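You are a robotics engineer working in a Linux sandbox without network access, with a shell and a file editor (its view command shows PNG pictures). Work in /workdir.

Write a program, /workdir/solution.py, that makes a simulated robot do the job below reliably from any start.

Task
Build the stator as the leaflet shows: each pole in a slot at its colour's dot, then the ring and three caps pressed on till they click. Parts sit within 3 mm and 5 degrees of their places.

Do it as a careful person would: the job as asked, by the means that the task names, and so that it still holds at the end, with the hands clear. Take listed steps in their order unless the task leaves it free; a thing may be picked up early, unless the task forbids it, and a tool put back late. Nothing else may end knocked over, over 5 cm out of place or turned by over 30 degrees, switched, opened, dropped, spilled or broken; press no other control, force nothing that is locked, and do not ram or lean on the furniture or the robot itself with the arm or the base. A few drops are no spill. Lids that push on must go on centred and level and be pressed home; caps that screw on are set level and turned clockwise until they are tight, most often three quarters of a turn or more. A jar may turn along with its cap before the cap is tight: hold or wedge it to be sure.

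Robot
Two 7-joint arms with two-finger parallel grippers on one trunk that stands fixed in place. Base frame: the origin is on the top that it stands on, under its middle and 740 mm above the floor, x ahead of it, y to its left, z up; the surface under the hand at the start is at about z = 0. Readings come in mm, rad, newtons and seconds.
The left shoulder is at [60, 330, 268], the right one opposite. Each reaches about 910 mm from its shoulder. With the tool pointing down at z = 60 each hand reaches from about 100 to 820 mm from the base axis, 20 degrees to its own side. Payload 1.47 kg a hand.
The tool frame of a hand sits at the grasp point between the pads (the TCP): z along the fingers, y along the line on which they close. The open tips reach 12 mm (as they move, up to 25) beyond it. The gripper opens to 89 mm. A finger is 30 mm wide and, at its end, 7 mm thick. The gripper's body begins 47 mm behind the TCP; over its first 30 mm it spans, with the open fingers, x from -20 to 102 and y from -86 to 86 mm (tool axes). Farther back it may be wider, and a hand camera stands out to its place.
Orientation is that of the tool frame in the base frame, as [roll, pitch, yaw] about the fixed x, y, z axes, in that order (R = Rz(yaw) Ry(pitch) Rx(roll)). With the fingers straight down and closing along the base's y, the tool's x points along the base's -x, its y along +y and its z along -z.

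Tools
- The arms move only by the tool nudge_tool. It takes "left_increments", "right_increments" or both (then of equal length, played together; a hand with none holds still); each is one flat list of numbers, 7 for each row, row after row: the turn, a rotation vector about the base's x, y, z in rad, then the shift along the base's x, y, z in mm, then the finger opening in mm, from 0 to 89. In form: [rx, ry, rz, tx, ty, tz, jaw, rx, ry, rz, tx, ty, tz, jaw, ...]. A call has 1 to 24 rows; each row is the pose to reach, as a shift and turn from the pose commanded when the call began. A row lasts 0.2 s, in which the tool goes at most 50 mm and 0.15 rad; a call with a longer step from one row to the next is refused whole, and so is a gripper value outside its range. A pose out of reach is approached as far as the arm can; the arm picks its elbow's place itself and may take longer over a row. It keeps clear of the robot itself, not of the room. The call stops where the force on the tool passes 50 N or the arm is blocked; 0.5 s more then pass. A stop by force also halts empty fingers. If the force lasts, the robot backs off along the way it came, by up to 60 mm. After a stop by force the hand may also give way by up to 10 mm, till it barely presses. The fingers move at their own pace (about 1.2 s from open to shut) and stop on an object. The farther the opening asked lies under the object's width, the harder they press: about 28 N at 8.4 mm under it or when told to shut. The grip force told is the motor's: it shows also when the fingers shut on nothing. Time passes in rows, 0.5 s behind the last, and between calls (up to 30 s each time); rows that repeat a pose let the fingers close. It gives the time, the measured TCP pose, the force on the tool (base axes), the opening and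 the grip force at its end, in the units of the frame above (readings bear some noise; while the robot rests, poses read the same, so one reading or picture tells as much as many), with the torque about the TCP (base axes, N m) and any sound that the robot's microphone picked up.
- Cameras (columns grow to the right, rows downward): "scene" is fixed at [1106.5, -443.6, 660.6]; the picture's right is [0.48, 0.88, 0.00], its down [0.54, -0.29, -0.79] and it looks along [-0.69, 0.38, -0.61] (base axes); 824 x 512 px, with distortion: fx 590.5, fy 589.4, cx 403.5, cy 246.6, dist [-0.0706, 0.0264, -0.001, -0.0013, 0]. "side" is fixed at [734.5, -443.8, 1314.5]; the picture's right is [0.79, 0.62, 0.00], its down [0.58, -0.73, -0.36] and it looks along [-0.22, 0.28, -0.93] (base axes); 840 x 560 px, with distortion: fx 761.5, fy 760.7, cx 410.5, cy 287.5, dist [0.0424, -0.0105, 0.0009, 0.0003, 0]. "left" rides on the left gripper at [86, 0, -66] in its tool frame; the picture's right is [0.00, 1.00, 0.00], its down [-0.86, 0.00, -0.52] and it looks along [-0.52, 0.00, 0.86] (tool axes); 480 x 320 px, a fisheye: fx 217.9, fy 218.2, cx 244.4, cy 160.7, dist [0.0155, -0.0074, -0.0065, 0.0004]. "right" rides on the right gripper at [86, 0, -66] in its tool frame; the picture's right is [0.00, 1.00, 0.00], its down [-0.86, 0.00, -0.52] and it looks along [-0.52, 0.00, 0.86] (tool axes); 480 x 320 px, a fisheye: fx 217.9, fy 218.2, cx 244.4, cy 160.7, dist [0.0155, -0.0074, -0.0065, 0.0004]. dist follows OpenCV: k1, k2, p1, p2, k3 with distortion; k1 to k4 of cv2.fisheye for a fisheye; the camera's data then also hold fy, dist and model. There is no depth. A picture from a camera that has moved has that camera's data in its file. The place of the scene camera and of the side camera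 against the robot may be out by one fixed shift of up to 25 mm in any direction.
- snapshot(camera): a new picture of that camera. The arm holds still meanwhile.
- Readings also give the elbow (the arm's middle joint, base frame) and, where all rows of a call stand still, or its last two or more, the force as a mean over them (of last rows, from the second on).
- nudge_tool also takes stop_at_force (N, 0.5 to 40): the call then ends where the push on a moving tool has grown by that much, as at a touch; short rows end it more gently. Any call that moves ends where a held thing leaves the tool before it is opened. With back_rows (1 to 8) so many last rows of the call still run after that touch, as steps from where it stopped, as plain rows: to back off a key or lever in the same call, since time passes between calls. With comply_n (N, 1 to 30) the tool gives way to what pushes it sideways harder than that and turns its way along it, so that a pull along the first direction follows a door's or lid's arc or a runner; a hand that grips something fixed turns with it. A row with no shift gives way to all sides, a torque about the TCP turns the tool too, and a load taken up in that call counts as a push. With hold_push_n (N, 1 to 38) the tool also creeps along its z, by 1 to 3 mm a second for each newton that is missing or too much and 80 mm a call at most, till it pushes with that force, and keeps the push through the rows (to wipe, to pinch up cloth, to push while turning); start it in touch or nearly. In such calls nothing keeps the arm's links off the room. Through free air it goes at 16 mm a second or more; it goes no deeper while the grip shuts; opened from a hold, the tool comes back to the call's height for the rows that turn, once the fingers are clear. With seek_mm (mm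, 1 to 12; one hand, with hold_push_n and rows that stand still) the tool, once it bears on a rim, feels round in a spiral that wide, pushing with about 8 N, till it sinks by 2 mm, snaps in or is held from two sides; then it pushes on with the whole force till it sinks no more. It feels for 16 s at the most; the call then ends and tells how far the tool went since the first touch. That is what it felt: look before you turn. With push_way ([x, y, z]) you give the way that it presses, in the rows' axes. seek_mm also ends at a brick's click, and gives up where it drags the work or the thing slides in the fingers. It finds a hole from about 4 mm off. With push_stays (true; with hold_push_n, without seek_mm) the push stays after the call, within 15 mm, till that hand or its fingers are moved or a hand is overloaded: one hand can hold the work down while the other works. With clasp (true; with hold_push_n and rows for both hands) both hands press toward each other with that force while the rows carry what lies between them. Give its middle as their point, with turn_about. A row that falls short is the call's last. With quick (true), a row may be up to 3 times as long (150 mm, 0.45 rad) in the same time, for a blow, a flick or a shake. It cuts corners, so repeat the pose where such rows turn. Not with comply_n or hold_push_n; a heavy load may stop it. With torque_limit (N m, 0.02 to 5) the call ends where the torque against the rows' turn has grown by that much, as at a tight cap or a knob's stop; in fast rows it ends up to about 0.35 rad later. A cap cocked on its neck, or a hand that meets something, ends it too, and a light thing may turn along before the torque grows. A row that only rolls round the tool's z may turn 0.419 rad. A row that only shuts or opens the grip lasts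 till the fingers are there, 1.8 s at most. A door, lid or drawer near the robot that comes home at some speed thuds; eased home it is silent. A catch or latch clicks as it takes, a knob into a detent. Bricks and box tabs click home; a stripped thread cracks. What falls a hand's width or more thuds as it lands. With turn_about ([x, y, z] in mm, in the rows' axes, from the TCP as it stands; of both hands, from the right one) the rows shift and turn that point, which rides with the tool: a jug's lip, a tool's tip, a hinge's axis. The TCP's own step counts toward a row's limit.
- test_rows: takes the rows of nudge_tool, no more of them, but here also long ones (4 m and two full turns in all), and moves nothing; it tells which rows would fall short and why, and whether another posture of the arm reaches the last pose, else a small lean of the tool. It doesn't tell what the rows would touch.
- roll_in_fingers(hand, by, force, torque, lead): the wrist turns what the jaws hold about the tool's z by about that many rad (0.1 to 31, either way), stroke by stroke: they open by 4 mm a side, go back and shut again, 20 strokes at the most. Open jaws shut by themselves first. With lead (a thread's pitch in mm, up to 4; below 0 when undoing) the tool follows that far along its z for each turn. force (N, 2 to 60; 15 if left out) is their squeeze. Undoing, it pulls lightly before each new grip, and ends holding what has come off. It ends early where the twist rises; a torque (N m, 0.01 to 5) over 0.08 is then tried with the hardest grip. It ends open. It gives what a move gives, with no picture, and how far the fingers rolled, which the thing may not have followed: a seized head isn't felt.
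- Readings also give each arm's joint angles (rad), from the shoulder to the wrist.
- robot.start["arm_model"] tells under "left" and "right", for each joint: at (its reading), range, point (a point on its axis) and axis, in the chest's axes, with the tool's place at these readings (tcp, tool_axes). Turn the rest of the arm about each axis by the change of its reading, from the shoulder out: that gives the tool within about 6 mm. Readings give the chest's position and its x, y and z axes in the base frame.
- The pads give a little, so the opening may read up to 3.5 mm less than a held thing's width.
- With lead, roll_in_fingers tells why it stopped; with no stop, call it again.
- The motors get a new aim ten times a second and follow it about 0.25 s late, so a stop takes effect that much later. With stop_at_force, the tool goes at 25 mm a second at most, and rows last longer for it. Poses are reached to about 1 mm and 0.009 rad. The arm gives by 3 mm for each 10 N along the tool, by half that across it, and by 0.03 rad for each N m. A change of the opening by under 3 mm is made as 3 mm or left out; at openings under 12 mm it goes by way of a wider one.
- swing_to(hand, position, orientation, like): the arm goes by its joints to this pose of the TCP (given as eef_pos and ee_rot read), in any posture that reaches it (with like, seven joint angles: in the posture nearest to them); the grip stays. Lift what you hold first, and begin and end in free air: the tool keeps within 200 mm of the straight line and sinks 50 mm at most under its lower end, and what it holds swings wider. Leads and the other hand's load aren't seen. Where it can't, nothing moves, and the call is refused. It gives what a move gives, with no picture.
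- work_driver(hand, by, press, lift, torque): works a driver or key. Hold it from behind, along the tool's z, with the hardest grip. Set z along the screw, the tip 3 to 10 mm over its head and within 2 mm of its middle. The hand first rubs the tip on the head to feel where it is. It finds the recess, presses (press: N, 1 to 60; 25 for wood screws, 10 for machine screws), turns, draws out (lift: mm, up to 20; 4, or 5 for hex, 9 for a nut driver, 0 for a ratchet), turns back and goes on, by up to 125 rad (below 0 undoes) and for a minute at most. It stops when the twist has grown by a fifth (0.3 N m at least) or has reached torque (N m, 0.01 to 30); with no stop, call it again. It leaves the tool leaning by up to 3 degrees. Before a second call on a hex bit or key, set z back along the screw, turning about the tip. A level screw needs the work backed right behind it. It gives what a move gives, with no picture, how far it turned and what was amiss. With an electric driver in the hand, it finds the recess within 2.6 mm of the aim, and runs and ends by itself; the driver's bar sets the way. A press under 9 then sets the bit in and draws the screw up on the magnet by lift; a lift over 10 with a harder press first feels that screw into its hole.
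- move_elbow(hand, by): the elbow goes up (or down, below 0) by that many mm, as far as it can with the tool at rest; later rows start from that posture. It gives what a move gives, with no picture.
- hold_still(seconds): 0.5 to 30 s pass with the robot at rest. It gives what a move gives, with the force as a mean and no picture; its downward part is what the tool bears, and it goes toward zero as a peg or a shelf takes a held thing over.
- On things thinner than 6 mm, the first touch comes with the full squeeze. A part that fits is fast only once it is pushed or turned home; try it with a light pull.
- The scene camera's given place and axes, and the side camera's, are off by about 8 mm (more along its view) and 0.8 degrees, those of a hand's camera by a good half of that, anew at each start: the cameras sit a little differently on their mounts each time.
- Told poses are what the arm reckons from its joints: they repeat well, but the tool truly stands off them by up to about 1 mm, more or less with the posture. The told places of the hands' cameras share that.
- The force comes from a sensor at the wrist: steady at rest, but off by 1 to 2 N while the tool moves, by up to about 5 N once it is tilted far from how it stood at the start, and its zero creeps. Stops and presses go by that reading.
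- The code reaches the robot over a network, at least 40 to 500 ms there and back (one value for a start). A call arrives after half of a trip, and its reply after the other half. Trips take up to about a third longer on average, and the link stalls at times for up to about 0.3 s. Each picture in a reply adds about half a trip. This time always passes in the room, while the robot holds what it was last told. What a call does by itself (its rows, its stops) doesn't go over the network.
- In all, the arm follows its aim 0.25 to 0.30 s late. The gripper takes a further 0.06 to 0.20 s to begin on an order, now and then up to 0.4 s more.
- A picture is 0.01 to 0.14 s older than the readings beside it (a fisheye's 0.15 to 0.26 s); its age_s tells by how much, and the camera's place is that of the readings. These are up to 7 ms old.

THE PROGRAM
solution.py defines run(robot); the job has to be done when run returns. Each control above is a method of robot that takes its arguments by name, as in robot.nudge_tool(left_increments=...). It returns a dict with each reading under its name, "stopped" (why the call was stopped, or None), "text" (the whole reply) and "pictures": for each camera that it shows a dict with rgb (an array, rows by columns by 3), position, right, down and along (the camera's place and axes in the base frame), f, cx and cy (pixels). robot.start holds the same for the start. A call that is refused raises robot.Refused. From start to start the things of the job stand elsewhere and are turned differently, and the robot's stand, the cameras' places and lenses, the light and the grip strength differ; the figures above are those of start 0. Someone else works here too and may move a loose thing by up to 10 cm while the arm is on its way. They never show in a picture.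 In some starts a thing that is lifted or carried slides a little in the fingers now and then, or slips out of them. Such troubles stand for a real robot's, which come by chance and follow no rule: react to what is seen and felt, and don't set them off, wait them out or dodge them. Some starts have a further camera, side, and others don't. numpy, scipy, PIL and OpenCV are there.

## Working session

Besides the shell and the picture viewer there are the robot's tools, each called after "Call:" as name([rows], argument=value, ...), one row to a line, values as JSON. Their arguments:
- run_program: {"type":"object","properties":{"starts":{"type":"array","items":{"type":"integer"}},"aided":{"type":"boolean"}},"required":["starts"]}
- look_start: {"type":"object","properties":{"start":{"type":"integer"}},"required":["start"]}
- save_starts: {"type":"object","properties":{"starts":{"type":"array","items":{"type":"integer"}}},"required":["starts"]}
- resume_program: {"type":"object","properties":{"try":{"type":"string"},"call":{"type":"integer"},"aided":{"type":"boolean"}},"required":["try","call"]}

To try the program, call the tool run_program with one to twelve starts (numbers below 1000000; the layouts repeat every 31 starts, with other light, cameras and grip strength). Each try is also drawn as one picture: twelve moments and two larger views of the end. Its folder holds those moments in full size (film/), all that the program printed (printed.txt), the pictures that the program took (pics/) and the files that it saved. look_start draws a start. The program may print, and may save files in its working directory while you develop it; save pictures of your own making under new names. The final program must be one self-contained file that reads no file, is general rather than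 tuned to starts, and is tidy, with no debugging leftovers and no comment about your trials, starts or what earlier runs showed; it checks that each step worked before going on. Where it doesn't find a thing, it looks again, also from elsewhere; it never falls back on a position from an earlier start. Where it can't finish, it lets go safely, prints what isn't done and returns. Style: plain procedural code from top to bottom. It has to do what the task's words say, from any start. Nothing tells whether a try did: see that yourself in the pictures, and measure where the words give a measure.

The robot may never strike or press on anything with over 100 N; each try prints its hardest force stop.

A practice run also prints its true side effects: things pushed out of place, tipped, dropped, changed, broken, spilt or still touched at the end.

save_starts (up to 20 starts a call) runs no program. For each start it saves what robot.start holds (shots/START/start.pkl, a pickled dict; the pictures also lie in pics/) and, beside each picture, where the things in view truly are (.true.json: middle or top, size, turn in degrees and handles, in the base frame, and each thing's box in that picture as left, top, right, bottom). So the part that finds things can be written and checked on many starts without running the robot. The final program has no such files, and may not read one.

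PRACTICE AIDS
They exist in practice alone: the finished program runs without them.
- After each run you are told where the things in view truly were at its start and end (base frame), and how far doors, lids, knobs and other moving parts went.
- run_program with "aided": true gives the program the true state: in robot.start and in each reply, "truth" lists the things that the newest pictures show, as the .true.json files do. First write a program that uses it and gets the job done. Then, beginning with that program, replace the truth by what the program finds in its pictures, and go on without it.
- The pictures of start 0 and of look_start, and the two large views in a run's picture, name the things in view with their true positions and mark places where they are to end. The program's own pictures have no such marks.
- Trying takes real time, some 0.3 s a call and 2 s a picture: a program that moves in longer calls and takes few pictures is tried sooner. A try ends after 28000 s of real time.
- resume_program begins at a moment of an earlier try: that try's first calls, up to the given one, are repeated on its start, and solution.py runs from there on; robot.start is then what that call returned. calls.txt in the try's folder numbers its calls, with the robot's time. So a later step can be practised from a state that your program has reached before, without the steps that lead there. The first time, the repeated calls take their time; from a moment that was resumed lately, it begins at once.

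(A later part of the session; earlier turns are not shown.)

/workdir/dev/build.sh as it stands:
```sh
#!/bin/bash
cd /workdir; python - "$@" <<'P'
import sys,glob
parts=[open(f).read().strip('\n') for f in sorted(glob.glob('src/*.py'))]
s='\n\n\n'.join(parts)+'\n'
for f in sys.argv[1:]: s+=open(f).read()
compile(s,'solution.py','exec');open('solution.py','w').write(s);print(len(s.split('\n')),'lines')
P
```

```bash
cd /workdir; cat src/70_carrier.py src/90_job.py
```

```text
# ---------------------------------------------------------------- the carrier

def carrier_candidates(cams):
    """Places that look like the carrier's round plate on the mat, the likeliest first."""
    radius = np.hypot(*np.mgrid[-20:21, -20:21]) * CELL
    total = np.zeros(GRID.shape[:2])
    for cam in cams:
        mat = mat_mask(cam.rgb)
        mat, other = np.moveaxis(look_up(cam, np.float32(np.dstack([mat, cam.valid & ~mat])), GRID + PLATE_TOP * UP), -1, 0)
        score = sum(cv2.filter2D(layer, -1, np.float32(area / area.sum()))
                    for layer, area in ((other, radius < 68), (mat, abs(radius - 90) < 9)))
        total += np.maximum(score - 1.5, 0)
    total[near_robot(GRID, 130)] = 0
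    places = []
    while total.max() > 0 and len(places) < 4:
        places.append(GRID.reshape(-1, 3)[np.argmax(total)])
        total[norm(GRID - places[-1]) < 100] = 0
    return places


def find_dots(cam, near, reach=190.0):
    """Middles and colours of the whole dots that show on the level of the carrier's plate."""
    step = 0.5 if reach < 150 else 0.8
    offsets = np.arange(-reach, reach, step)
    level = np.stack(np.meshgrid(near[0] + offsets, near[1] + offsets, [PLATE_TOP], indexing="ij"), -1)[:, :, 0]
    image = look_up(cam, cv2.GaussianBlur(np.float32(cam.rgb), (0, 0), 0.6), level)
    dots, half = [], int(7.5 / step)
    for colour, mask in colour_masks(image).items():
        _, _, stats, middles = cv2.connectedComponentsWithStats(cv2.morphologyEx(np.uint8(mask), cv2.MORPH_OPEN, disc(2)))
        for (column, row), size in zip(np.int32(np.round(middles[1:])), stats[1:, 4] * step ** 2):
            window = np.s_[max(row - half, 0):row + half + 1, max(column - half, 0):column + half + 1]
            if not 30 < size < 110 or image[window].shape[:2] != (2 * half + 1,) * 2:
                continue
            patch, points = image[window], level[window]
            off = norm(points - level[row, column])
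            # How much of each pixel is dot: its tint, measured against the grey round the dot.
            grey, inner = np.median(patch[abs(off - 6.2) < 0.5], 0), np.median(patch[off < 2.5], 0)
            tint = inner - grey * (inner @ grey) / (grey @ grey + 1e-6)
            share = np.clip(patch @ tint / (tint @ tint + 1e-6) * 2 - 0.5, 0, 1) * (off < 7)
            middle = np.tensordot(share, points, 2) / (share.sum() + 1e-6)
            spread = np.linalg.eigvalsh(np.cov(points[..., :2].reshape(-1, 2).T, aweights=share.ravel() + 1e-9))
            pixel = norm(middle - cam.origin) ** 2 / (cam.origin[2] - PLATE_TOP) / cam.focal[0]
            if abs(2 * np.sqrt(spread) - DOT_RADIUS).max() < 0.3 + 0.25 * pixel and np.ptp(2 * np.sqrt(spread)) < 0.15 + 0.25 * pixel:
                dots.append((middle, colour))
    return dots


def slot_angles(yaw):
    return yaw + np.arange(9) * 2 * np.pi / 9


def dots_on_circle(dots):
    """The carrier's middle and a turn that explain the most dots, with the (slot, dot) pairs explained."""
    middles = np.array([middle for middle, _ in dots])
    best = (None, None, [])
    for a in middles:
        for b in middles:
            chord = norm(b - a)
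            if 30 < chord < 125:
                centre = (a + b) / 2 + np.cross(UP, b - a) / chord * np.sqrt(DOT_CIRCLE ** 2 - chord ** 2 / 4)
                misses = norm(middles[:, None] - centre - DOT_CIRCLE * heading(slot_angles(azimuth(a - centre))))
                pairs = [(np.argmin(miss), dot) for miss, dot in zip(misses, dots) if miss.min() < 5]
                if len(pairs) > len(best[2]):
                    best = (centre, azimuth(a - centre), pairs)
    return best




def sight_carrier(cam, reach):
    """The slots whose dots show in the picture and the dots' pixels; notes the carrier's rough pose."""
    dots = find_dots(cam, S.centre, reach)
    centre, yaw, pairs = dots_on_circle(dots) if len(dots) > 1 else (None, None, [])
    if len(pairs) < 3:
        # Two dots will do where they lie as expected.
        centre, yaw = at_height(S.centre, PLATE_TOP), S.yaw
        pairs = [(slot, dot) for slot, angle in enumerate(slot_angles(yaw)) for dot in dots
                 if norm(centre + DOT_CIRCLE * heading(angle) - dot[0]) < 4]
        if len(pairs) < 2 or not S.calibrated:
            return None
    slots = np.array([slot for slot, _ in pairs])
    colours = np.array([COLOURS.index(colour) for _, (_, colour) in pairs])
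    # The numbering that goes with the colours seen so far and turns the carrier least.
    unlike = S.dot_colours < S.dot_colours.max(1, keepdims=True)
    first = np.argmin([unlike[(slots - k) % 9, colours].sum() + abs(wrap(angle - S.yaw)) / 10
                       for k, angle in enumerate(slot_angles(yaw))])
    S.centre, S.yaw, slots = at_height(centre, 0), wrap(slot_angles(yaw)[first]), (slots - first) % 9
    S.dot_colours[slots, colours] += 1
    return slots, project(cam, np.array([middle for _, (middle, _) in pairs]))


def dot_misses(cam, sighting, pose):
    slots, pixels = sighting
    return (project(cam, at_height(pose, PLATE_TOP) + DOT_CIRCLE * heading(slot_angles(pose[2])[slots])) - pixels).ravel() / 0.3


def locate_carrier(cam):
    """Measures the carrier's place and turn from its dots; tells whether they showed."""
    sighting = sight_carrier(cam, 100) or sight_carrier(cam, 220)
    if sighting:
        pose = least_squares(lambda x: dot_misses(cam, sighting, x), [*S.centre[:2], S.yaw], loss="soft_l1").x
        S.centre, S.yaw = at_height(pose, 0), pose[2]
    return bool(sighting)


def viewpoint(hands, spot, height, sides):
    """A hand and a posture for looking down at the spot, from one of the sides if any are given."""
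    options = []
    for hand in hands:
        for yaw in sides or np.radians(np.arange(0, 360, 40)) + S.random.random():
            for offset in (50, 20, 100) if sides else (0, 60, 130, 220):
                q, cost = station(hand, at_height(spot + offset * heading(yaw), height), pointing_down(yaw), 89)
                options.append((cost + offset / 12 + 2 * S.random.random() + 5 * (hand not in S.calibrated), hand, q))
                if np.isfinite(cost):
                    break
    cost, hand, q = min(options, key=lambda option: option[0])
    if not np.isfinite(cost):
        raise Setback("no hand gets a view of the place")
    return hand, q


def look_at(spot, hands=HANDS, height=HOVER, sides=()):
    hand, q = viewpoint(hands, spot, height, sides)
    if S.jaw[hand] < 60:
        set_jaw(hand, 70)
    travel(hand, q)
    return take_picture(hand)


def calibrate(hand):
    """Finds how the hand's camera sits on its mount, from the dots as seen while the hand rolls and shifts."""
    cams = [look_at(S.centre, [hand], 190)]
    home, (p, R) = joints(hand), S.aim[hand]
    for shift in ((45, 0, 0), (-25, 40, -45), (-25, -40, 0)):
        q = postures(hand, p + shift, R)
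        if len(q) and norm(q - home).min() < 0.6 and clearance(hand, q[np.argmin(norm(q - home))], 89) > 0:
            move(hand, p + shift)
            cams.append(take_picture(hand))
    move(hand, p)
    for q7 in np.sign(home[6]) * np.array([2.4, 0.8, -0.8, -2.4]):
        q = np.r_[joints(hand)[:6], q7]
        if clearance(hand, steps_between(joints(hand), q), 89).min() > 0:
            swing(hand, q)
            cams.append(take_picture(hand))
    views = [(cam, sighting) for cam in cams for sighting in [sight_carrier(cam, 140)] if sighting]
    if len(views) < 4:
        raise Setback("the carrier's dots do not show")

    def misses(x):
        return np.concatenate([dot_misses(remounted(cam, x[:6]), sighting, x[6:]) for cam, sighting in views]
                              + [x[:6] / (5, 5, 5, 0.01, 0.01, 0.01)])

    result = least_squares(misses, np.r_[np.zeros(6), S.centre[:2], S.yaw], loss="soft_l1")
    if np.percentile(abs(result.fun), 80) > 2:
        raise Setback("the views of the carrier do not agree")
    S.mount[hand], S.centre, S.yaw = result.x[:6], at_height(result.x[6:], 0), result.x[8]
    return [remounted(cam, result.x[:6]) for cam, _ in views]


def key_scores(cam):
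    """For each slot, how much the side of the shaft that faces it looks like the brass key."""
    brass = np.float32(colour_masks(cv2.GaussianBlur(np.float32(cam.rgb), (0, 0), 0.6))["yellow"])
    points = np.array([(r, side, z) for r in (9.5, 11) for side in (-1.5, 0, 1.5) for z in (52, 57, 62)])
    return look_up(cam, brass, S.centre + points @ np.swapaxes(rot_z(slot_angles(S.yaw)), 1, 2)).mean(1)
# ---------------------------------------------------------------- fitting

def fitting_pose(grip):
    """The tool's pose when the held part sits in its place."""
    p, angle = seat(grip.hold.kind, grip.index)
    R = pointing_down(angle + grip.turn)
    return p - R @ S.held[grip.hand].p, R


def line_up(grip, gap):
    """Brings the held part over its place, `gap` higher than it will sit, measuring the carrier on the way."""
    hand = grip.hand
    for _ in range(3):
        p, R = fitting_pose(grip)
        q, cost = station(hand, p, R, S.held[hand].width)
        if not np.isfinite(cost):
            raise Setback("the place is out of this hand's reach")
        travel(hand, q)
        if not locate_carrier(take_picture(hand)):
            raise Setback("the carrier's dots do not show")
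        if norm(fitting_pose(grip)[0] - p) < 15:
            break
    p, R = fitting_pose(grip)
    move(hand, p + (gap + 6) * UP, R)
    locate_carrier(take_picture(hand))


def press(hand, force, **options):
    """Pushes straight down till the tool sinks no more, then eases off; tells whether something snapped in."""
    S.reply = S.robot.nudge_tool(**{hand + "_increments": [0, 0, 0, 0, 0, 0, S.jaw[hand]] * 10}, hold_push_n=force, **options)
    S.aim[hand], S.settled, heard = tool_pose(hand), False, S.reply["text"]
    if not S.reply["stopped"]:  # a touch makes the arm give way and rest where it is
        move(hand, S.aim[hand][0] - 24 * UP, step=1.5, stop_at_force=2)
        heard += S.reply["text"]
    return "snap" in heard or "click" in heard


def height_over(hand, p):
    return tool_pose(hand)[0][2] - p[2]


def feel_in(grip, gap, entered, force):
    """Lowers the part gently and, where it meets a rim, feels round till it gets within `entered` of its seat."""
    hand = grip.hand
    for search in (2, 2.5, 4):
        p, R = fitting_pose(grip)
        move_exactly(hand, p + gap * UP, R)
        move(hand, S.aim[hand][0] - (gap + 2) * UP, step=2.5, stop_at_force=4)
        say('   first', (tool_pose(hand)[0] - p) @ rot_z(seat(grip.hold.kind, grip.index)[1]))
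        snapped = height_over(hand, p) > entered and press(hand, force, seek_mm=search)
        say('   after', (tool_pose(hand)[0] - p) @ rot_z(seat(grip.hold.kind, grip.index)[1]))
        if height_over(hand, p) < entered:
            return snapped
        move(hand, at_height(S.aim[hand][0], p[2] + gap + 6), step=5)
        locate_carrier(take_picture(hand))
    raise Setback("the part does not go in")


def let_go(hand, opening):
    S.held[hand] = None
    set_jaw(hand, opening)


def fit_pole(grip):
    hand = grip.hand
    line_up(grip, 29)
    feel_in(grip, 29, 12, 8)
    move(hand, S.aim[hand][0] + UP)
    let_go(hand, 29)
    # The neighbours keep the finger tips from going all the way; the shut fingers push the pole home.
    rise_to(hand, 88)
    set_jaw(hand, 0)
    middle, angle = seat(grip.hold.kind, grip.index)
    move(hand, at_height(middle - 2.5 * heading(angle), 86), pointing_down(angle + grip.turn))
    move(hand, at_height(S.aim[hand][0], 68), step=2, stop_at_force=6)
    if tool_pose(hand)[0][2] > 76:
        press(hand, 15)
    say('   top', tool_pose(hand)[0][2])
    rise_to(hand, HOVER)


def fit_ring(grip):
    hand = grip.hand
    line_up(grip, 26)
    snapped = feel_in(grip, 26, 12, 10) or press(hand, 25)
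    say('   snapped', snapped, height_over(hand, fitting_pose(grip)[0]))
    let_go(hand, 70)
    rise_to(hand, HOVER)


def fit_cap(grip):
    hand = grip.hand
    line_up(grip, 14)
    snapped = feel_in(grip, 14, 7, 8) or press(hand, 20)
    say('   snapped', snapped, height_over(hand, fitting_pose(grip)[0]))
    let_go(hand, 22)
    rise_to(hand, HOVER)


def clear_hands(places):
    """Leaves both hands empty and above the table; what one still holds goes back on the mat."""
    for hand in HANDS:
        if not S.settled:
            rest()
        hold, (p, R) = S.held[hand], tool_pose(hand)
        if hold and width(hand) < hold.width - 6:
            S.held[hand] = None
            expect(hold.kind, p + R @ hold.p)
        rise_to(hand, HOVER)
        if S.held[hand]:
            tilt = np.arcsin(R[2, 0])
            target = plan_setting_down(hand, hold, tilt, places, obstacles())
            set_down(hand, target)


def install(kind, places):
    """Fits one part of this kind in one of the places; gives that place, or None."""
    for _ in range(14):
        try:
            clear_hands(places)
            part = find_part(kind)
            grip = plan_fitting(part, places) if part.R[2, 2] > 0.7 else None
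            if grip is None:
                rearrange(part, places)
                continue
            pick_up(grip, part)
            {"ring": fit_ring, "cap": fit_cap}.get(kind, fit_pole)(grip)
            return grip.index
        except Setback as setback:
            print(f"{kind}: {setback}; trying again.")
    return None


# ---------------------------------------------------------------- the job

def survey():
    """Looks round with both hands from high up, maps the room, and finds the carrier and the parts."""
    cams = []
    for hand in HANDS:
        p, R = link_frames(hand, joints(hand))[-1]
        q = postures(hand, at_height(p, 360), R)
        q = q[np.argmin(norm(q - joints(hand)))]
        for q7 in np.sign(q[6]) * np.array([2.4, 0.8, -0.8, -2.4]):
            swing(hand, np.r_[q[:6], q7])
            cams.append(take_picture(hand))
    fixed = [take_picture(name) for name in S.fixed_cameras]
    S.centre = carrier_candidates(cams + fixed)[0]
    map_room(cams, S.centre)
    close = []
    for hand in sorted(HANDS, key=lambda hand: norm(SHOULDER[hand] - S.centre)):
        for _ in range(3):
            try:
                close += calibrate(hand)
                S.calibrated.append(hand)
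                break
            except Setback as setback:
                print(f"Measuring with the {hand} hand: {setback}.")
    S.key = int(np.argmax(sum(key_scores(cam) for cam in close)))
    for cam in cams + close:
        note_parts(cam)
    return close


def run(robot):
    S.robot, S.reply, S.random = robot, robot.start, np.random.default_rng(0)
    S.fixed_cameras = [name for name in robot.start["pictures"] if name not in HANDS]
    S.aim = {hand: tool_pose(hand) for hand in HANDS}
    S.jaw, S.held, S.mount = dict.fromkeys(HANDS, 89.0), dict.fromkeys(HANDS), dict.fromkeys(HANDS, np.zeros(6))
    S.refused, S.settled, S.fitted = {hand: [] for hand in HANDS}, True, []
    S.yaw, S.dot_colours, S.calibrated, S.loose = 0.0, np.zeros((9, 3)), [], []
    survey()
    colours = np.argmax(S.dot_colours, 1)
    steps = [(colour, list(np.flatnonzero(colours == k))) for k, colour in enumerate(COLOURS)]
    for kind, places in steps + [("ring", [0]), ("cap", [0, 1, 2])]:
        while places:
            index = install(kind, places)
            if index is None:
                print(f"Not done: {kind}.")
                return
            places.remove(index)
            S.fitted.append((kind, index))
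```

```bash
cd /workdir; cat src/80_handling.py; cat dev/env.py; dev/build.sh dev/trace.py; nproc
```

```text
# ---------------------------------------------------------------- finding the loose parts

def note_parts(cam):
    """Adds what the picture shows to the list of loose parts, and gives what it shows."""
    spots = spot_parts(cam)
    for spot in spots:
        known = min((other for other in S.loose if other.kind == spot.kind),
                    key=lambda other: norm(other.p - spot.p), default=None)
        if known is None or norm(known.p - spot.p) > 18 + 0.035 * max(spot.distance, known.distance):
            known = SimpleNamespace(**vars(spot), trust=0.0)
            S.loose.append(known)
        known.trust += min(1, 300 / spot.distance)
        if spot.distance < known.distance + 50:
            known.p, known.distance = spot.p, spot.distance
    return spots


def forget(kind, p, reach=30.0):
    S.loose = [spot for spot in S.loose if spot.kind != kind or norm((spot.p - p)[:2]) > reach]


def expect(kind, p):
    """Makes this place the first one to look at for such a part."""
    forget(kind, p)
    S.loose.append(SimpleNamespace(kind=kind, p=at_height(p, 15), distance=400.0, trust=100.0))


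def search_table(kind):
    """Looks over the mat with the fixed cameras, then from one place after another, till such a part shows."""
    for name in S.fixed_cameras:
        note_parts(take_picture(name))
    places = [p for p in GRID[30::36, 18::36].reshape(-1, 3) if on_grid(S.mat_depth, p) > 20 and 150 < norm(p) < 900]
    for p in sorted(places, key=lambda p: norm(p - S.centre) + 150 * S.random.random()):
        if any(spot.kind == kind for spot in S.loose):
            return
        try:
            note_parts(look_at(p, height=230))
        except Setback as setback:
            print(f"No look from there: {setback}.")


def obstacles(spots=(), part=None):
    """The stator and the loose parts other than this one as upright cylinders."""
    things = [(*S.centre[:2], radius, height) for radius, height in ((74, PLATE_TOP), (29, 42), (12, 64))]
    for kind, index in S.fitted:
        middle = seat(kind, index)[0]
        things.append((*middle[:2], GIRTH.get(kind, 19), middle[2] + HALF_HEIGHT.get(kind, 18)))
    return things + [(*spot.p[:2], GIRTH.get(spot.kind, 19), 2 * HALF_HEIGHT.get(spot.kind, 18)) for spot in spots
                     if spot.distance < 400 and norm((spot.p - part.p)[:2]) > (40 if spot.kind == part.kind != "cap" else 12)]


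def lies(part):
    return abs(part.R[2, 2]) < 0.7


def find_part(kind):
    """Measures a loose part of this kind from close by."""
    for _ in range(12):
        if all(spot.kind != kind for spot in S.loose):
            search_table(kind)
        hint = max((spot for spot in S.loose if spot.kind == kind), key=lambda spot: spot.trust, default=None)
        if hint is None:
            break
        place = hint.p
        cam = look_at(place)
        forget(kind, place, 1.0)
        spots = note_parts(cam)
        near = [spot.p for spot in spots if spot.kind == kind and norm(spot.p - place) < 130]
        for p in sorted(near, key=lambda p: norm(p - place)) or [place]:
            part = match_part(cam, kind, p)
            if part:
                expect(kind, part.p)
                if lies(part):  # which end is which shows only from one of them
                    axis = azimuth(part.R[:, 2])
                    part = match_part(look_at(part.p, sides=(axis, axis + np.pi)), kind, part.p) or part
                part.things = obstacles(spots, part)
                return part
            forget(kind, p)
    raise Setback("no such part shows on the mat")


# ---------------------------------------------------------------- gripping

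def tool_for(hold, p, R):
    """The tool's pose when the part that it holds in this way has the pose p, R."""
    axes = R @ hold.R.T
    return p - axes @ hold.p, axes


def plan_grip(hand, part, R, middle, opening):
    """A grip with tool axes R that has the part's middle at this point of the tool frame."""
    hold = SimpleNamespace(kind=part.kind, p=np.array(middle, float), R=R.T @ part.R)
    q, cost = station(hand, *tool_for(hold, part.p, part.R), opening, part.things)
    return SimpleNamespace(hand=hand, hold=hold, opening=opening, q=q, cost=cost)


def seat(kind, index):
    """Middle and direction of a fitted part."""
    if kind in COLOURS:
        angle = slot_angles(S.yaw)[index]
        return S.centre + POLE_CIRCLE * heading(angle) + POLE_SEAT * UP, angle
    angle = slot_angles(S.yaw)[S.key]
    if kind == "ring":
        return S.centre + RING_SEAT * UP, angle
    angle += STUD_ANGLES[index]
    return S.centre + STUD_CIRCLE * heading(angle) + CAP_SEAT * UP, angle


def plan_fitting(part, places, known=None):
    """The easiest way to take an upright part straight to one of the places, or None."""
    kind, known, best = part.kind, {} if known is None else known, None
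    if kind in COLOURS:  # by the top of the bobbin's two flanges
        ways = [(side * np.pi / 2, (0, -1.15 * side, 37.5), 44, [side * np.pi / 2]) for side in (-1, 1)]
    elif kind == "ring":
        ways = [(turn, (0, 0, 17.3), 80, [turn]) for turn in np.radians(np.arange(0, 360, 45))]
    else:  # the fingers must pass between the other caps
        ways = [(turn, (0, 0, 21), 36, [0, np.pi]) for turn in np.radians(np.arange(0, 360, 45))]
    for hand in S.calibrated:
        for turn, middle, opening, fitting_turns in ways:
            grip = plan_grip(hand, part, pointing_down(azimuth(part.R[:, 0]) + turn), middle, opening)
            for index in places if grip.cost < EASY else []:
                for fitting_turn in fitting_turns:
                    if (hand, index, fitting_turn) not in known:
                        p, angle = seat(kind, index)
                        known[hand, index, fitting_turn] = station(hand, p + middle[2] * UP, pointing_down(angle + fitting_turn),
                                                                   opening, start=grip.q)[1]
                    cost = grip.cost + known[hand, index, fitting_turn]
                    if cost < (best.cost if best else 2 * EASY):
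                        best = SimpleNamespace(**{**vars(grip), "cost": cost}, index=index, turn=fitting_turn)
    return best


def pick_up(grip, part):
    """Goes down to the part, measuring it again on the way, and lifts it."""
    hand, hold = grip.hand, grip.hold
    set_jaw(hand, max(grip.opening, 60))
    travel(hand, grip.q)
    S.jaw[hand] = grip.opening
    for going_down, over in ((move, 45), (move_exactly, part.p[2] + tip_reach(grip.opening) - hold.p[2] + 8)):
        seen = match_part(take_picture(hand), part.kind, part.p, like=part.R)
        if seen is None or norm(seen.p - part.p) > 12:
            raise Setback("the part is no longer where it was")
        part = seen
        p, R = tool_for(hold, part.p, part.R)
        going_down(hand, p + over * UP, R)
    aim = S.aim[hand][0] - (tool_pose(hand)[0][2] - p[2]) * UP
    if move(hand, aim, step=4, stop_at_force=5) and tool_pose(hand)[0][2] > p[2] + 2.5:
        raise Setback("the fingers met something on the way down")
    p, R = tool_pose(hand)
    set_jaw(hand, 0)
    if width(hand) < 8:
        raise Setback("the fingers shut on nothing")
    # The pads centre the part between them; along them it stays where it was.
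    middle = (part.p - p) @ R
    S.held[hand] = SimpleNamespace(kind=part.kind, p=np.array([middle[0], hold.p[1], middle[2]]), R=hold.R, width=width(hand))
    forget(part.kind, part.p)
    rise_to(hand, HOVER)


def free_places(things):
    """Open spots on the mat within easy reach, in no particular order."""
    points = GRID[::4, ::4].reshape(-1, 3)
    taken = np.array([thing[:2] for thing in things] + [spot.p[:2] for spot in S.loose])
    good = ((on_grid(S.mat_depth, points) > 45) & (norm(points[:, None, :2] - taken).min(1) > 75) & ~near_robot(points, 180)
            & (norm(points - S.centre) > 150) & (norm(points - S.centre) < 420) & (points[:, 0] > 150))
    return S.random.permutation(points[good])


def plan_setting_down(hand, hold, tilt, places, things, start=None):
    """A pose in which the hand can leave the part on the mat, best one from which it can then be fitted."""
    shape, known, best = SHAPES[hold.kind], {}, SimpleNamespace(cost=np.inf)
    for count, spot in enumerate(free_places(things)[:250]):
        R = pointing_down(S.random.uniform(-np.pi, np.pi), tilt)
        axes = R @ hold.R
        p = at_height(spot, -(shape.corners @ axes[2]).min()) - R @ hold.p
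        q, cost = station(hand, p, R, 70, things, start)
        if cost < best.cost:
            if axes[2, 2] > 0.8:
                left = SimpleNamespace(kind=hold.kind, things=things)
                left.p, left.R = resting(shape, -UP, spot, azimuth(axes[:, 0] + np.cross(axes[:, 1], UP)))
                after = plan_fitting(left, places, known)
                cost += after.cost if after else 3 * EASY + norm(spot - S.centre) / 30
            else:
                cost += norm(spot - (430, 0, 0)) / 30
            if cost < best.cost:
                best = SimpleNamespace(cost=cost, q=q, p=p, R=R, spot=spot)
        if count > 60 and best.cost < 2 * EASY:
            break
    return best


def set_down(hand, target):
    """Lowers the held part till it touches the mat, and lets go."""
    hold = S.held[hand]
    travel(hand, target.q)
    move(hand, target.p + 14 * UP, target.R, stop_at_force=8)
    move(hand, target.p - 3 * UP, step=2, stop_at_force=2.5)
    S.held[hand] = None
    expect(hold.kind, target.spot)
    set_jaw(hand, hold.width + 24)
    rise_to(hand, HOVER)


def deepest_hold(part, R, tilts, opening):
    """Where in the tool frame the part's middle lies deepest between the pads with the fingers touching nothing."""
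    shape, axes = SHAPES[part.kind], R.T @ part.R
    along, depth = np.reshape(np.meshgrid(np.arange(-12, 12.1), np.arange(-8, 12.1, 0.5)), (2, -1))
    middles = np.stack([along, 0 * along, tip_reach(np.ptp(shape.corners @ axes[1])) - depth], 1)
    score = np.minimum(15 - abs(along), depth) + 0.3 * shape.radius - 3 - 0.02 * abs(along)
    for tilt, spare in zip(tilts, (1.2, 0.0)):
        height = -(shape.corners @ (pointing_down(0, tilt) @ axes)[2]).min()
        score[15 * abs(np.sin(tilt)) + along * np.sin(tilt) + depth * np.cos(tilt) > height - spare] = 0
    balls = np.array(finger_balls(opening))
    score[(distance_to(part.things, part.p + (balls[:, :3] - middles[:, None]) @ R.T) < balls[:, 3] + 1).any(1)] = 0
    return middles[np.argmax(score)], score.max()


def plan_moving(part, ways, places):
    """The best grip among the ways (the tool's yaw, its tilts at the start and the end) and where to set the part down."""
    grips = []
    for yaw, tilts in ways:
        R = pointing_down(yaw, tilts[0])
        across = np.ptp(SHAPES[part.kind].corners @ part.R.T @ R[:, 1])
        for play in (24, 10):
            middle, depth = deepest_hold(part, R, tilts, min(across + play, 89))
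            for hand in HANDS if depth > 1.5 else []:
                grip = plan_grip(hand, part, R, middle, min(across + play, 89))
                grip.tilt = tilts[1]
                grip.cost += (3 * tilts[0] ** 2 + 10 / depth + 30 / play + 4 * (hand not in S.calibrated)
                              + 3 * (part.kind in COLOURS) * abs(grip.hold.R[1, 1]))
                grips.append(grip)
            if depth > 10:
                break
    plans = [(grip, plan_setting_down(grip.hand, grip.hold, grip.tilt, places, part.things, grip.q))
             for grip in sorted(grips, key=lambda grip: grip.cost)[:4] if grip.cost < 3 * EASY]
    return min((plan for plan in plans if np.isfinite(plan[1].cost)), key=lambda plan: plan[0].cost + plan[1].cost, default=None)


def rearrange(part, places):
    """Moves a part that cannot be fitted from where it is to a better place, if it can with a quarter turn towards upright."""
    count = 4 if part.kind in COLOURS or lies(part) else 12
    yaws = azimuth(part.R[:, 2 if lies(part) else 0]) + np.arange(count) * 2 * np.pi / count
    plan = None
    if part.R[2, 2] < 0.7:
        # The end on the camera's side rises as the tilt grows.
        rising, sinking = (yaws[:1], yaws[2:3]) if lies(part) else (yaws, yaws)
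        turns = [(-0.26, 0.96), (-0.14, 1.04)]
        plan = plan_moving(part, [(yaw, tilts) for yaw in rising for tilts in turns]
                           + [(yaw, tilts[::-1]) for yaw in sinking for tilts in turns], places)
    plan = plan or plan_moving(part, [(yaw, (tilt, tilt)) for yaw in yaws for tilt in (0, 0.35, 0.6, 0.87)], places)
    if plan is None:
        raise Setback("no hand can take the part where it lies")
    pick_up(plan[0], part)
    set_down(plan[0].hand, plan[1])
import sys,glob,pickle,json,time; sys.path.insert(0,'/workdir/dev')
from sheet import sheet,crop
for f in sorted(glob.glob('/workdir/src/*.py')): exec(compile(open(f).read(),f,'exec'))
np.set_printoptions(precision=2,suppress=True,linewidth=200)
exec(open('/workdir/dev/ov.py').read())
1458 lines
2
```

View /workdir/start0/pics/000_scene.png

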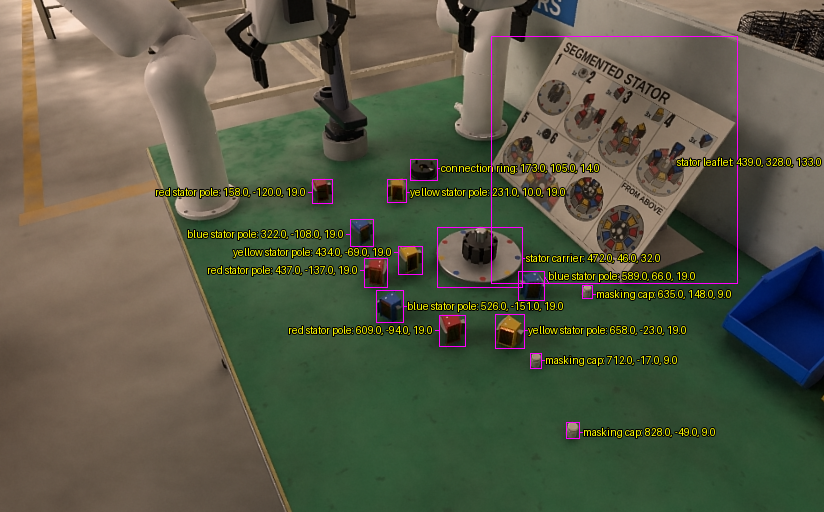

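Call:
run_program(starts=[0,2,5,20,7,11,15,26], aided=true)

```text
start 0: the program ran to its end; ended at 1000 s after 521 calls; force stops 0; side effects: none; picture: runs/013_start0/film.png
truly, at the start (base frame, mm): stator carrier middle [472.0, 46.0, 32.0], turned -179.0 degrees; red stator pole middle [437.0, -137.0, 19.0], turned 58.0 degrees; yellow stator pole middle [658.0, -23.0, 19.0], turned -155.0 degrees; blue stator pole middle [322.0, -108.0, 19.0], turned -86.0 degrees; red stator pole middle [609.0, -94.0, 19.0], turned -106.0 degrees; yellow stator pole middle [231.0, 10.0, 19.0], turned 66.0 degrees; blue stator pole middle [526.0, -151.0, 19.0], turned -168.0 degrees; red stator pole middle [158.0, -120.0, 19.0], turned -99.0 degrees; yellow stator pole middle [434.0, -69.0, 19.0], turned -98.0 degrees; blue stator pole middle [589.0, 66.0, 19.0], turned 73.0 degrees; connection ring middle [173.0, 105.0, 14.0], turned 111.0 degrees; masking cap middle [712.0, -17.0, 9.0], turned -56.0 degrees; masking cap middle [828.0, -49.0, 9.0], turned 131.0 degrees; masking cap middle [635.0, 148.0, 9.0], turned 7.0 degrees; stator leaflet middle [439.0, 328.0, 133.0], turned -4.0 degrees
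truly, at the end (base frame, mm): stator carrier middle [472.0, 46.0, 32.0], turned -178.0 degrees; red stator pole middle [471.0, 88.0, 31.0], turned 91.0 degrees; yellow stator pole middle [444.0, 77.0, 31.0], turned 131.0 degrees; blue stator pole middle [487.0, 7.0, 31.0], turned -68.0 degrees; red stator pole middle [436.0, 23.0, 31.0], turned -148.0 degrees; yellow stator pole middle [513.0, 55.0, 31.0], turned 12.0 degrees; blue stator pole middle [430.0, 52.0, 31.0], turned 171.0 degrees; red stator pole middle [509.0, 26.0, 31.0], turned -28.0 degrees; yellow stator pole middle [459.0, 6.0, 31.0], turned -108.0 degrees; blue stator pole middle [498.0, 78.0, 31.0], turned 51.0 degrees; connection ring middle [471.0, 46.0, 58.0], turned -177.0 degrees; masking cap middle [487.0, 56.0, 72.0], turned 0.0 degrees; masking cap middle [472.0, 27.0, 72.0], turned 92.0 degrees; masking cap middle [455.0, 55.0, 72.0], turned 69.0 degrees; stator leaflet middle [439.0, 328.0, 133.0], turned -4.0 degrees
calls 521 pics 101 cpu 163 2 prints;  521 install -> ==== cap 1 clock 999.5

start 2: the program ran to its end; ended at 1358 s after 690 calls; force stops 0; side effects: none; picture: runs/013_start2/film.png
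truly, at the start (base frame, mm): stator carrier middle [265.0, 300.0, 32.0], turned -118.0 degrees; red stator pole middle [217.0, 457.0, 19.0], turned -159.0 degrees; yellow stator pole middle [422.0, 93.0, 19.0], turned -164.0 degrees; blue stator pole middle [194.0, 524.0, 19.0], turned 42.0 degrees; red stator pole middle [411.0, 245.0, 19.0], turned 26.0 degrees; yellow stator pole middle [495.0, 279.0, 19.0], turned 177.0 degrees; blue stator pole middle [271.0, 102.0, 19.0], turned 103.0 degrees; red stator pole middle [305.0, 599.0, 19.0], turned -116.0 degrees; yellow stator pole middle [473.0, 337.0, 19.0], turned -167.0 degrees; blue stator pole middle [476.0, 212.0, 19.0], turned -97.0 degrees; connection ring middle [420.0, 449.0, 14.0], turned -116.0 degrees; masking cap middle [373.0, 131.0, 9.0], turned -78.0 degrees; masking cap middle [328.0, -51.0, 9.0], turned -161.0 degrees; masking cap middle [413.0, 29.0, 9.0], turned 27.0 degrees; blue stator bench bin middle [705.0, -120.0, 50.0], turned -88.0 degrees; stator leaflet middle [646.0, 347.0, 133.0], turned -86.0 degrees
truly, at the end (base frame, mm): stator carrier middle [265.0, 301.0, 32.0], turned -117.0 degrees; red stator pole middle [267.0, 259.0, 31.0], turned -87.0 degrees; yellow stator pole middle [294.0, 270.0, 31.0], turned -47.0 degrees; blue stator pole middle [249.0, 340.0, 31.0], turned 111.0 degrees; red stator pole middle [299.0, 324.0, 31.0], turned 34.0 degrees; yellow stator pole middle [224.0, 292.0, 31.0], turned -168.0 degrees; blue stator pole middle [240.0, 268.0, 31.0], turned -128.0 degrees; red stator pole middle [228.0, 320.0, 31.0], turned 153.0 degrees; yellow stator pole middle [277.0, 340.0, 31.0], turned 73.0 degrees; blue stator pole middle [306.0, 296.0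, 31.0], turned -7.0 degrees; connection ring middle [265.0, 301.0, 57.0], turned -118.0 degrees; masking cap middle [248.0, 291.0, 70.0], turned -99.0 degrees; masking cap middle [264.0, 320.0, 70.0], turned -30.0 degrees; masking cap middle [281.0, 292.0, 70.0], turned -12.0 degrees; stator leaflet middle [646.0, 347.0, 133.0], turned -86.0 degrees
calls 690 pics 118 cpu 217 11 prints;  690 install -> ==== cap 2 clock 1357.5

start 5: the program ran to its end; ended at 516 s after 273 calls; force stops 0; side effects: st carrier is still touched; picture: runs/013_start5/film.png
truly, at the start (base frame, mm): stator carrier middle [281.0, 307.0, 32.0], turned -88.0 degrees; red stator pole middle [146.0, 428.0, 19.0], turned -160.0 degrees; yellow stator pole middle [344.0, 91.0, 19.0], turned 132.0 degrees; blue stator pole middle [333.0, 510.0, 19.0], turned -28.0 degrees; red stator pole middle [455.0, 295.0, 19.0], turned -173.0 degrees; yellow stator pole middle [490.0, 382.0, 19.0], turned 61.0 degrees; blue stator pole middle [290.0, 160.0, 19.0], turned 67.0 degrees; red stator pole middle [196.0, 504.0, 19.0], turned 133.0 degrees; yellow stator pole middle [406.0, 423.0, 19.0], turned -177.0 degrees; blue stator pole middle [385.0, 178.0, 19.0], turned -28.0 degrees; connection ring middle [460.0, 549.0, 14.0], turned 132.0 degrees; masking cap middle [247.0, 72.0, 9.0], turned 17.0 degrees; masking cap middle [420.0, -79.0, 9.0], turned 81.0 degrees; masking cap middle [436.0, 116.0, 9.0], turned -63.0 degrees
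truly, at the end (base frame, mm): stator carrier middle [460.0, -38.0, 42.0], turned 2.0 degrees; red stator pole middle [146.0, 428.0, 19.0], turned -160.0 degrees; yellow stator pole middle [344.0, 91.0, 19.0], turned 132.0 degrees; blue stator pole middle [333.0, 510.0, 19.0], turned -28.0 degrees; red stator pole middle [456.0, 353.0, 13.0], turned -68.0 degrees; yellow stator pole middle [490.0, 382.0, 19.0], turned 61.0 degrees; blue stator pole middle [290.0, 160.0, 19.0], turned 67.0 degrees; red stator pole middle [196.0, 504.0, 19.0], turned 133.0 degrees; yellow stator pole middle [406.0, 423.0, 19.0], turned -177.0 degrees; blue stator pole middle [385.0, 178.0, 19.0], turned -28.0 degrees; connection ring middle [460.0, 549.0, 14.0], turned 132.0 degrees; masking cap middle [247.0, 72.0, 9.0], turned 17.0 degrees; masking cap middle [436.0, 116.0, 9.0], turned -63.0 degrees; blue stator bench bin middle [705.0, -120.0, 50.0], turned -88.0 degrees; yellow stator bench bin middle [705.0, -285.0, 50.0], turned -93.0 degrees; stator leaflet middle [643.0, 398.0, 133.0], turned -90.0 degrees
calls 273 pics 65 cpu 161 14 prints;  273 PRINT Not done: red.

start 20: the program ran to its end; ended at 652 s after 345 calls; force stops 0; side effects: none; picture: runs/013_start20/film.png
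truly, at the start (base frame, mm): stator carrier middle [245.0, 255.0, 32.0], turned -94.0 degrees; red stator pole middle [212.0, 434.0, 19.0], turned 137.0 degrees; yellow stator pole middle [382.0, 141.0, 19.0], turned -149.0 degrees; blue stator pole middle [291.0, 468.0, 19.0], turned -177.0 degrees; red stator pole middle [304.0, 62.0, 19.0], turned 138.0 degrees; yellow stator pole middle [411.0, 351.0, 19.0], turned 157.0 degrees; blue stator pole middle [101.0, 224.0, 19.0], turned -39.0 degrees; red stator pole middle [168.0, 496.0, 19.0], turned -94.0 degrees; yellow stator pole middle [389.0, 276.0, 19.0], turned -28.0 degrees; blue stator pole middle [430.0, 46.0, 19.0], turned -120.0 degrees; connection ring middle [367.0, 449.0, 14.0], turned -89.0 degrees; masking cap middle [313.0, 119.0, 9.0], turned -72.0 degrees; masking cap middle [352.0, -44.0, 9.0], turned -78.0 degrees; masking cap middle [357.0, 69.0, 9.0], turned -61.0 degrees; blue stator bench bin middle [655.0, -170.0, 50.0], turned -88.0 degrees; stator leaflet middle [588.0, 321.0, 133.0], turned -97.0 degrees
truly, at the end (base frame, mm): stator carrier middle [245.0, 254.0, 32.0], turned -94.0 degrees; red stator pole middle [263.0, 216.0, 31.0], turned -64.0 degrees; yellow stator pole middle [211.0, 229.0, 31.0], turned -143.0 degrees; blue stator pole middle [291.0, 468.0, 19.0], turned -177.0 degrees; red stator pole middle [203.0, 257.0, 31.0], turned 175.0 degrees; yellow stator pole middle [241.0, 295.0, 31.0], turned 95.0 degrees; blue stator pole middle [101.0, 224.0, 19.0], turned -39.0 degrees; red stator pole middle [268.0, 289.0, 31.0], turned 56.0 degrees; yellow stator pole middle [283.0, 238.0, 31.0], turned -22.0 degrees; blue stator pole middle [430.0, 46.0, 19.0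], turned -120.0 degrees; connection ring middle [367.0, 449.0, 14.0], turned -89.0 degrees; masking cap middle [313.0, 119.0, 9.0], turned -72.0 degrees; masking cap middle [352.0, -44.0, 9.0], turned -78.0 degrees; masking cap middle [357.0, 69.0, 9.0], turned -61.0 degrees; stator leaflet middle [588.0, 321.0, 133.0], turned -97.0 degrees
calls 345 pics 62 cpu 170 35 prints;  345 PRINT Not done: blue.

start 7: the program ran to its end; ended at 1072 s after 562 calls; force stops 0; side effects: none; picture: runs/013_start7/film.png
truly, at the start (base frame, mm): stator carrier middle [559.0, -16.0, 32.0], turned -2.0 degrees; red stator pole middle [529.0, -211.0, 19.0], turned -61.0 degrees; yellow stator pole middle [777.0, -68.0, 19.0], turned -95.0 degrees; blue stator pole middle [415.0, -111.0, 19.0], turned 25.0 degrees; red stator pole middle [545.0, -137.0, 19.0], turned -141.0 degrees; yellow stator pole middle [432.0, 70.0, 19.0], turned 42.0 degrees; blue stator pole middle [715.0, -116.0, 19.0], turned -64.0 degrees; red stator pole middle [243.0, -92.0, 19.0], turned -162.0 degrees; yellow stator pole middle [407.0, -24.0, 19.0], turned -57.0 degrees; blue stator pole middle [678.0, 66.0, 19.0], turned -106.0 degrees; connection ring middle [291.0, 171.0, 14.0], turned -43.0 degrees; masking cap middle [740.0, 88.0, 9.0], turned 76.0 degrees; masking cap middle [790.0, -20.0, 9.0], turned -36.0 degrees; masking cap middle [820.0, 91.0, 9.0], turned 76.0 degrees; stator leaflet middle [602.0, 311.0, 133.0], turned -17.0 degrees
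truly, at the end (base frame, mm): stator carrier middle [559.0, -16.0, 32.0], turned -2.0 degrees; red stator pole middle [596.0, 4.0, 31.0], turned 27.0 degrees; yellow stator pole middle [518.0, -21.0, 31.0], turned -172.0 degrees; blue stator pole middle [547.0, 24.0, 31.0], turned 107.0 degrees; red stator pole middle [558.0, -57.0, 31.0], turned -92.0 degrees; yellow stator pole middle [575.0, 23.0, 31.0], turned 68.0 degrees; blue stator pole middle [531.0, -46.0, 31.0], turned -132.0 degrees; red stator pole middle [524.0, 7.0, 31.0], turned 148.0 degrees; yellow stator pole middle [585.0, -48.0, 31.0], turned -52.0 degrees; blue stator pole middle [600.0, -24.0, 31.0], turned -12.0 degrees; connection ring middle [559.0, -16.0, 57.0], turned -2.0 degrees; masking cap middle [575.0, -25.0, 70.0], turned -68.0 degrees; masking cap middle [542.0, -25.0, 70.0], turned -69.0 degrees; masking cap middle [560.0, 3.0, 70.0], turned 20.0 degrees; stator leaflet middle [602.0, 311.0, 133.0], turned -17.0 degrees
calls 562 pics 103 cpu 231 0 prints;  562 install -> ==== cap 1 clock 1071.7

start 11: the program ran to its end; ended at 896 s after 482 calls; force stops 0; side effects: none; picture: runs/013_start11/film.png
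truly, at the start (base frame, mm): stator carrier middle [373.0, 302.0, 32.0], turned 153.0 degrees; red stator pole middle [143.0, 420.0, 19.0], turned -56.0 degrees; yellow stator pole middle [247.0, 47.0, 19.0], turned -154.0 degrees; blue stator pole middle [243.0, 448.0, 19.0], turned -174.0 degrees; red stator pole middle [339.0, 131.0, 19.0], turned 177.0 degrees; yellow stator pole middle [464.0, 448.0, 19.0], turned 170.0 degrees; blue stator pole middle [216.0, 217.0, 19.0], turned -62.0 degrees; red stator pole middle [257.0, 560.0, 19.0], turned 91.0 degrees; yellow stator pole middle [361.0, 469.0, 19.0], turned 151.0 degrees; blue stator pole middle [394.0, 91.0, 19.0], turned 96.0 degrees; connection ring middle [379.0, 593.0, 14.0], turned -176.0 degrees; masking cap middle [298.0, 33.0, 9.0], turned -80.0 degrees; masking cap middle [400.0, -10.0, 9.0], turned 48.0 degrees; masking cap middle [486.0, 81.0, 9.0], turned 18.0 degrees; stator leaflet middle [638.0, 344.0, 133.0], turned -89.0 degrees; blue stator bench bin middle [705.0, -120.0, 50.0], turned -88.0 degrees
truly, at the end (base frame, mm): stator carrier middle [372.0, 302.0, 32.0], turned 153.0 degrees; red stator pole middle [394.0, 267.0, 31.0], turned -59.0 degrees; yellow stator pole middle [412.0, 290.0, 31.0], turned -17.0 degrees; blue stator pole middle [339.0, 327.0, 31.0], turned 143.0 degrees; red stator pole middle [330.0, 301.0, 31.0], turned -178.0 degrees; yellow stator pole middle [342.0, 274.0, 31.0], turned -137.0 degrees; blue stator pole middle [367.0, 261.0, 31.0], turned -98.0 degrees; red stator pole middle [392.0, 340.0, 31.0], turned 63.0 degrees; yellow stator pole middle [363.0, 343.0, 31.0], turned 101.0 degrees; blue stator pole middle [410.0, 319.0, 31.0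], turned 23.0 degrees; connection ring middle [372.0, 303.0, 58.0], turned 156.0 degrees; masking cap middle [365.0, 285.0, 72.0], turned 26.0 degrees; masking cap middle [361.0, 318.0, 72.0], turned 169.0 degrees; masking cap middle [391.0, 305.0, 72.0], turned 163.0 degrees; stator leaflet middle [638.0, 344.0, 133.0], turned -89.0 degrees; yellow stator bench bin middle [705.0, -285.0, 50.0], turned -93.0 degrees
calls 482 pics 97 cpu 90 1 prints;  482 install -> ==== cap 0 clock 896.1

start 15: the program ran to its end; ended at 1166 s after 507 calls; force stops 0; side effects: st pole6 is still touched; picture: runs/013_start15/film.png
truly, at the start (base frame, mm): stator carrier middle [284.0, 317.0, 32.0], turned 93.0 degrees; red stator pole middle [138.0, 410.0, 19.0], turned -5.0 degrees; yellow stator pole middle [241.0, 122.0, 19.0], turned -27.0 degrees; blue stator pole middle [225.0, 500.0, 19.0], turned -11.0 degrees; red stator pole middle [463.0, 234.0, 19.0], turned -4.0 degrees; yellow stator pole middle [447.0, 443.0, 19.0], turned 17.0 degrees; blue stator pole middle [224.0, 180.0, 19.0], turned 90.0 degrees; red stator pole middle [237.0, 560.0, 19.0], turned -108.0 degrees; yellow stator pole middle [374.0, 432.0, 19.0], turned 15.0 degrees; blue stator pole middle [343.0, 200.0, 19.0], turned -21.0 degrees; connection ring middle [382.0, 538.0, 14.0], turned 26.0 degrees; masking cap middle [322.0, 110.0, 9.0], turned -67.0 degrees; masking cap middle [357.0, -84.0, 9.0], turned -119.0 degrees; masking cap middle [424.0, 37.0, 9.0], turned 130.0 degrees; stator leaflet middle [621.0, 221.0, 133.0], turned -90.0 degrees; blue stator bench bin middle [705.0, -120.0, 50.0], turned -88.0 degrees
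truly, at the end (base frame, mm): stator carrier middle [284.0, 317.0, 32.0], turned 93.0 degrees; red stator pole middle [265.0, 280.0, 31.0], turned -117.0 degrees; yellow stator pole middle [241.0, 122.0, 19.0], turned -27.0 degrees; blue stator pole middle [225.0, 500.0, 19.0], turned -11.0 degrees; red stator pole middle [326.0, 320.0, 31.0], turned 3.0 degrees; yellow stator pole middle [447.0, 443.0, 19.0], turned 17.0 degrees; blue stator pole middle [224.0, 180.0, 19.0], turned 90.0 degrees; red stator pole middle [433.0, 638.0, 203.0], turned 86.0 degrees; yellow stator pole middle [374.0, 432.0, 19.0], turned 15.0 degrees; blue stator pole middle [343.0, 200.0, 19.0], turned -21.0 degrees; connection ring middle [382.0, 538.0, 14.0], turned 26.0 degrees; masking cap middle [322.0, 110.0, 9.0], turned -67.0 degrees; masking cap middle [357.0, -84.0, 9.0], turned -119.0 degrees; masking cap middle [424.0, 37.0, 9.0], turned 130.0 degrees
calls 507 pics 89 cpu 217 17 prints;  507 PRINT Not done: red.

start 26: the program ran to its end; ended at 205 s after 129 calls; force stops 0; side effects: none; picture: runs/013_start26/film.png
truly, at the start (base frame, mm): stator carrier middle [266.0, 94.0, 32.0], turned 85.0 degrees; red stator pole middle [175.0, 247.0, 19.0], turned 161.0 degrees; yellow stator pole middle [115.0, -112.0, 19.0], turned 163.0 degrees; blue stator pole middle [190.0, 346.0, 19.0], turned 111.0 degrees; red stator pole middle [136.0, 61.0, 19.0], turned 147.0 degrees; yellow stator pole middle [391.0, 140.0, 19.0], turned -152.0 degrees; blue stator pole middle [173.0, -25.0, 19.0], turned -80.0 degrees; red stator pole middle [326.0, 429.0, 19.0], turned -43.0 degrees; yellow stator pole middle [142.0, 166.0, 19.0], turned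 -165.0 degrees; blue stator pole middle [232.0, -102.0, 19.0], turned -162.0 degrees; connection ring middle [331.0, 266.0, 14.0], turned -107.0 degrees; masking cap middle [197.0, -172.0, 9.0], turned 98.0 degrees; masking cap middle [220.0, -293.0, 9.0], turned -29.0 degrees; masking cap middle [378.0, -30.0, 9.0], turned -120.0 degrees; stator leaflet middle [563.0, 132.0, 133.0], turned -83.0 degrees; blue stator bench bin middle [605.0, -320.0, 50.0], turned -88.0 degrees
truly, at the end (base frame, mm): stator carrier middle [266.0, 94.0, 32.0], turned 85.0 degrees; red stator pole middle [175.0, 247.0, 19.0], turned 161.0 degrees; yellow stator pole middle [115.0, -112.0, 19.0], turned 163.0 degrees; blue stator pole middle [190.0, 346.0, 19.0], turned 111.0 degrees; red stator pole middle [249.0, 132.0, 31.0], turned 115.0 degrees; yellow stator pole middle [391.0, 140.0, 19.0], turned -152.0 degrees; blue stator pole middle [173.0, -25.0, 19.0], turned -80.0 degrees; red stator pole middle [326.0, 429.0, 19.0], turned -43.0 degrees; yellow stator pole middle [142.0, 166.0, 19.0], turned -165.0 degrees; blue stator pole middle [232.0, -102.0, 19.0], turned -162.0 degrees; connection ring middle [331.0, 266.0, 14.0], turned -107.0 degrees; masking cap middle [197.0, -172.0, 9.0], turned 98.0 degrees; masking cap middle [220.0, -293.0, 9.0], turned -29.0 degrees; masking cap middle [378.0, -30.0, 9.0], turned -120.0 degrees; stator leaflet middle [563.0, 132.0, 133.0], turned -83.0 degrees
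calls 129 pics 31 cpu 48 15 prints;  129 PRINT Not done: red.
```

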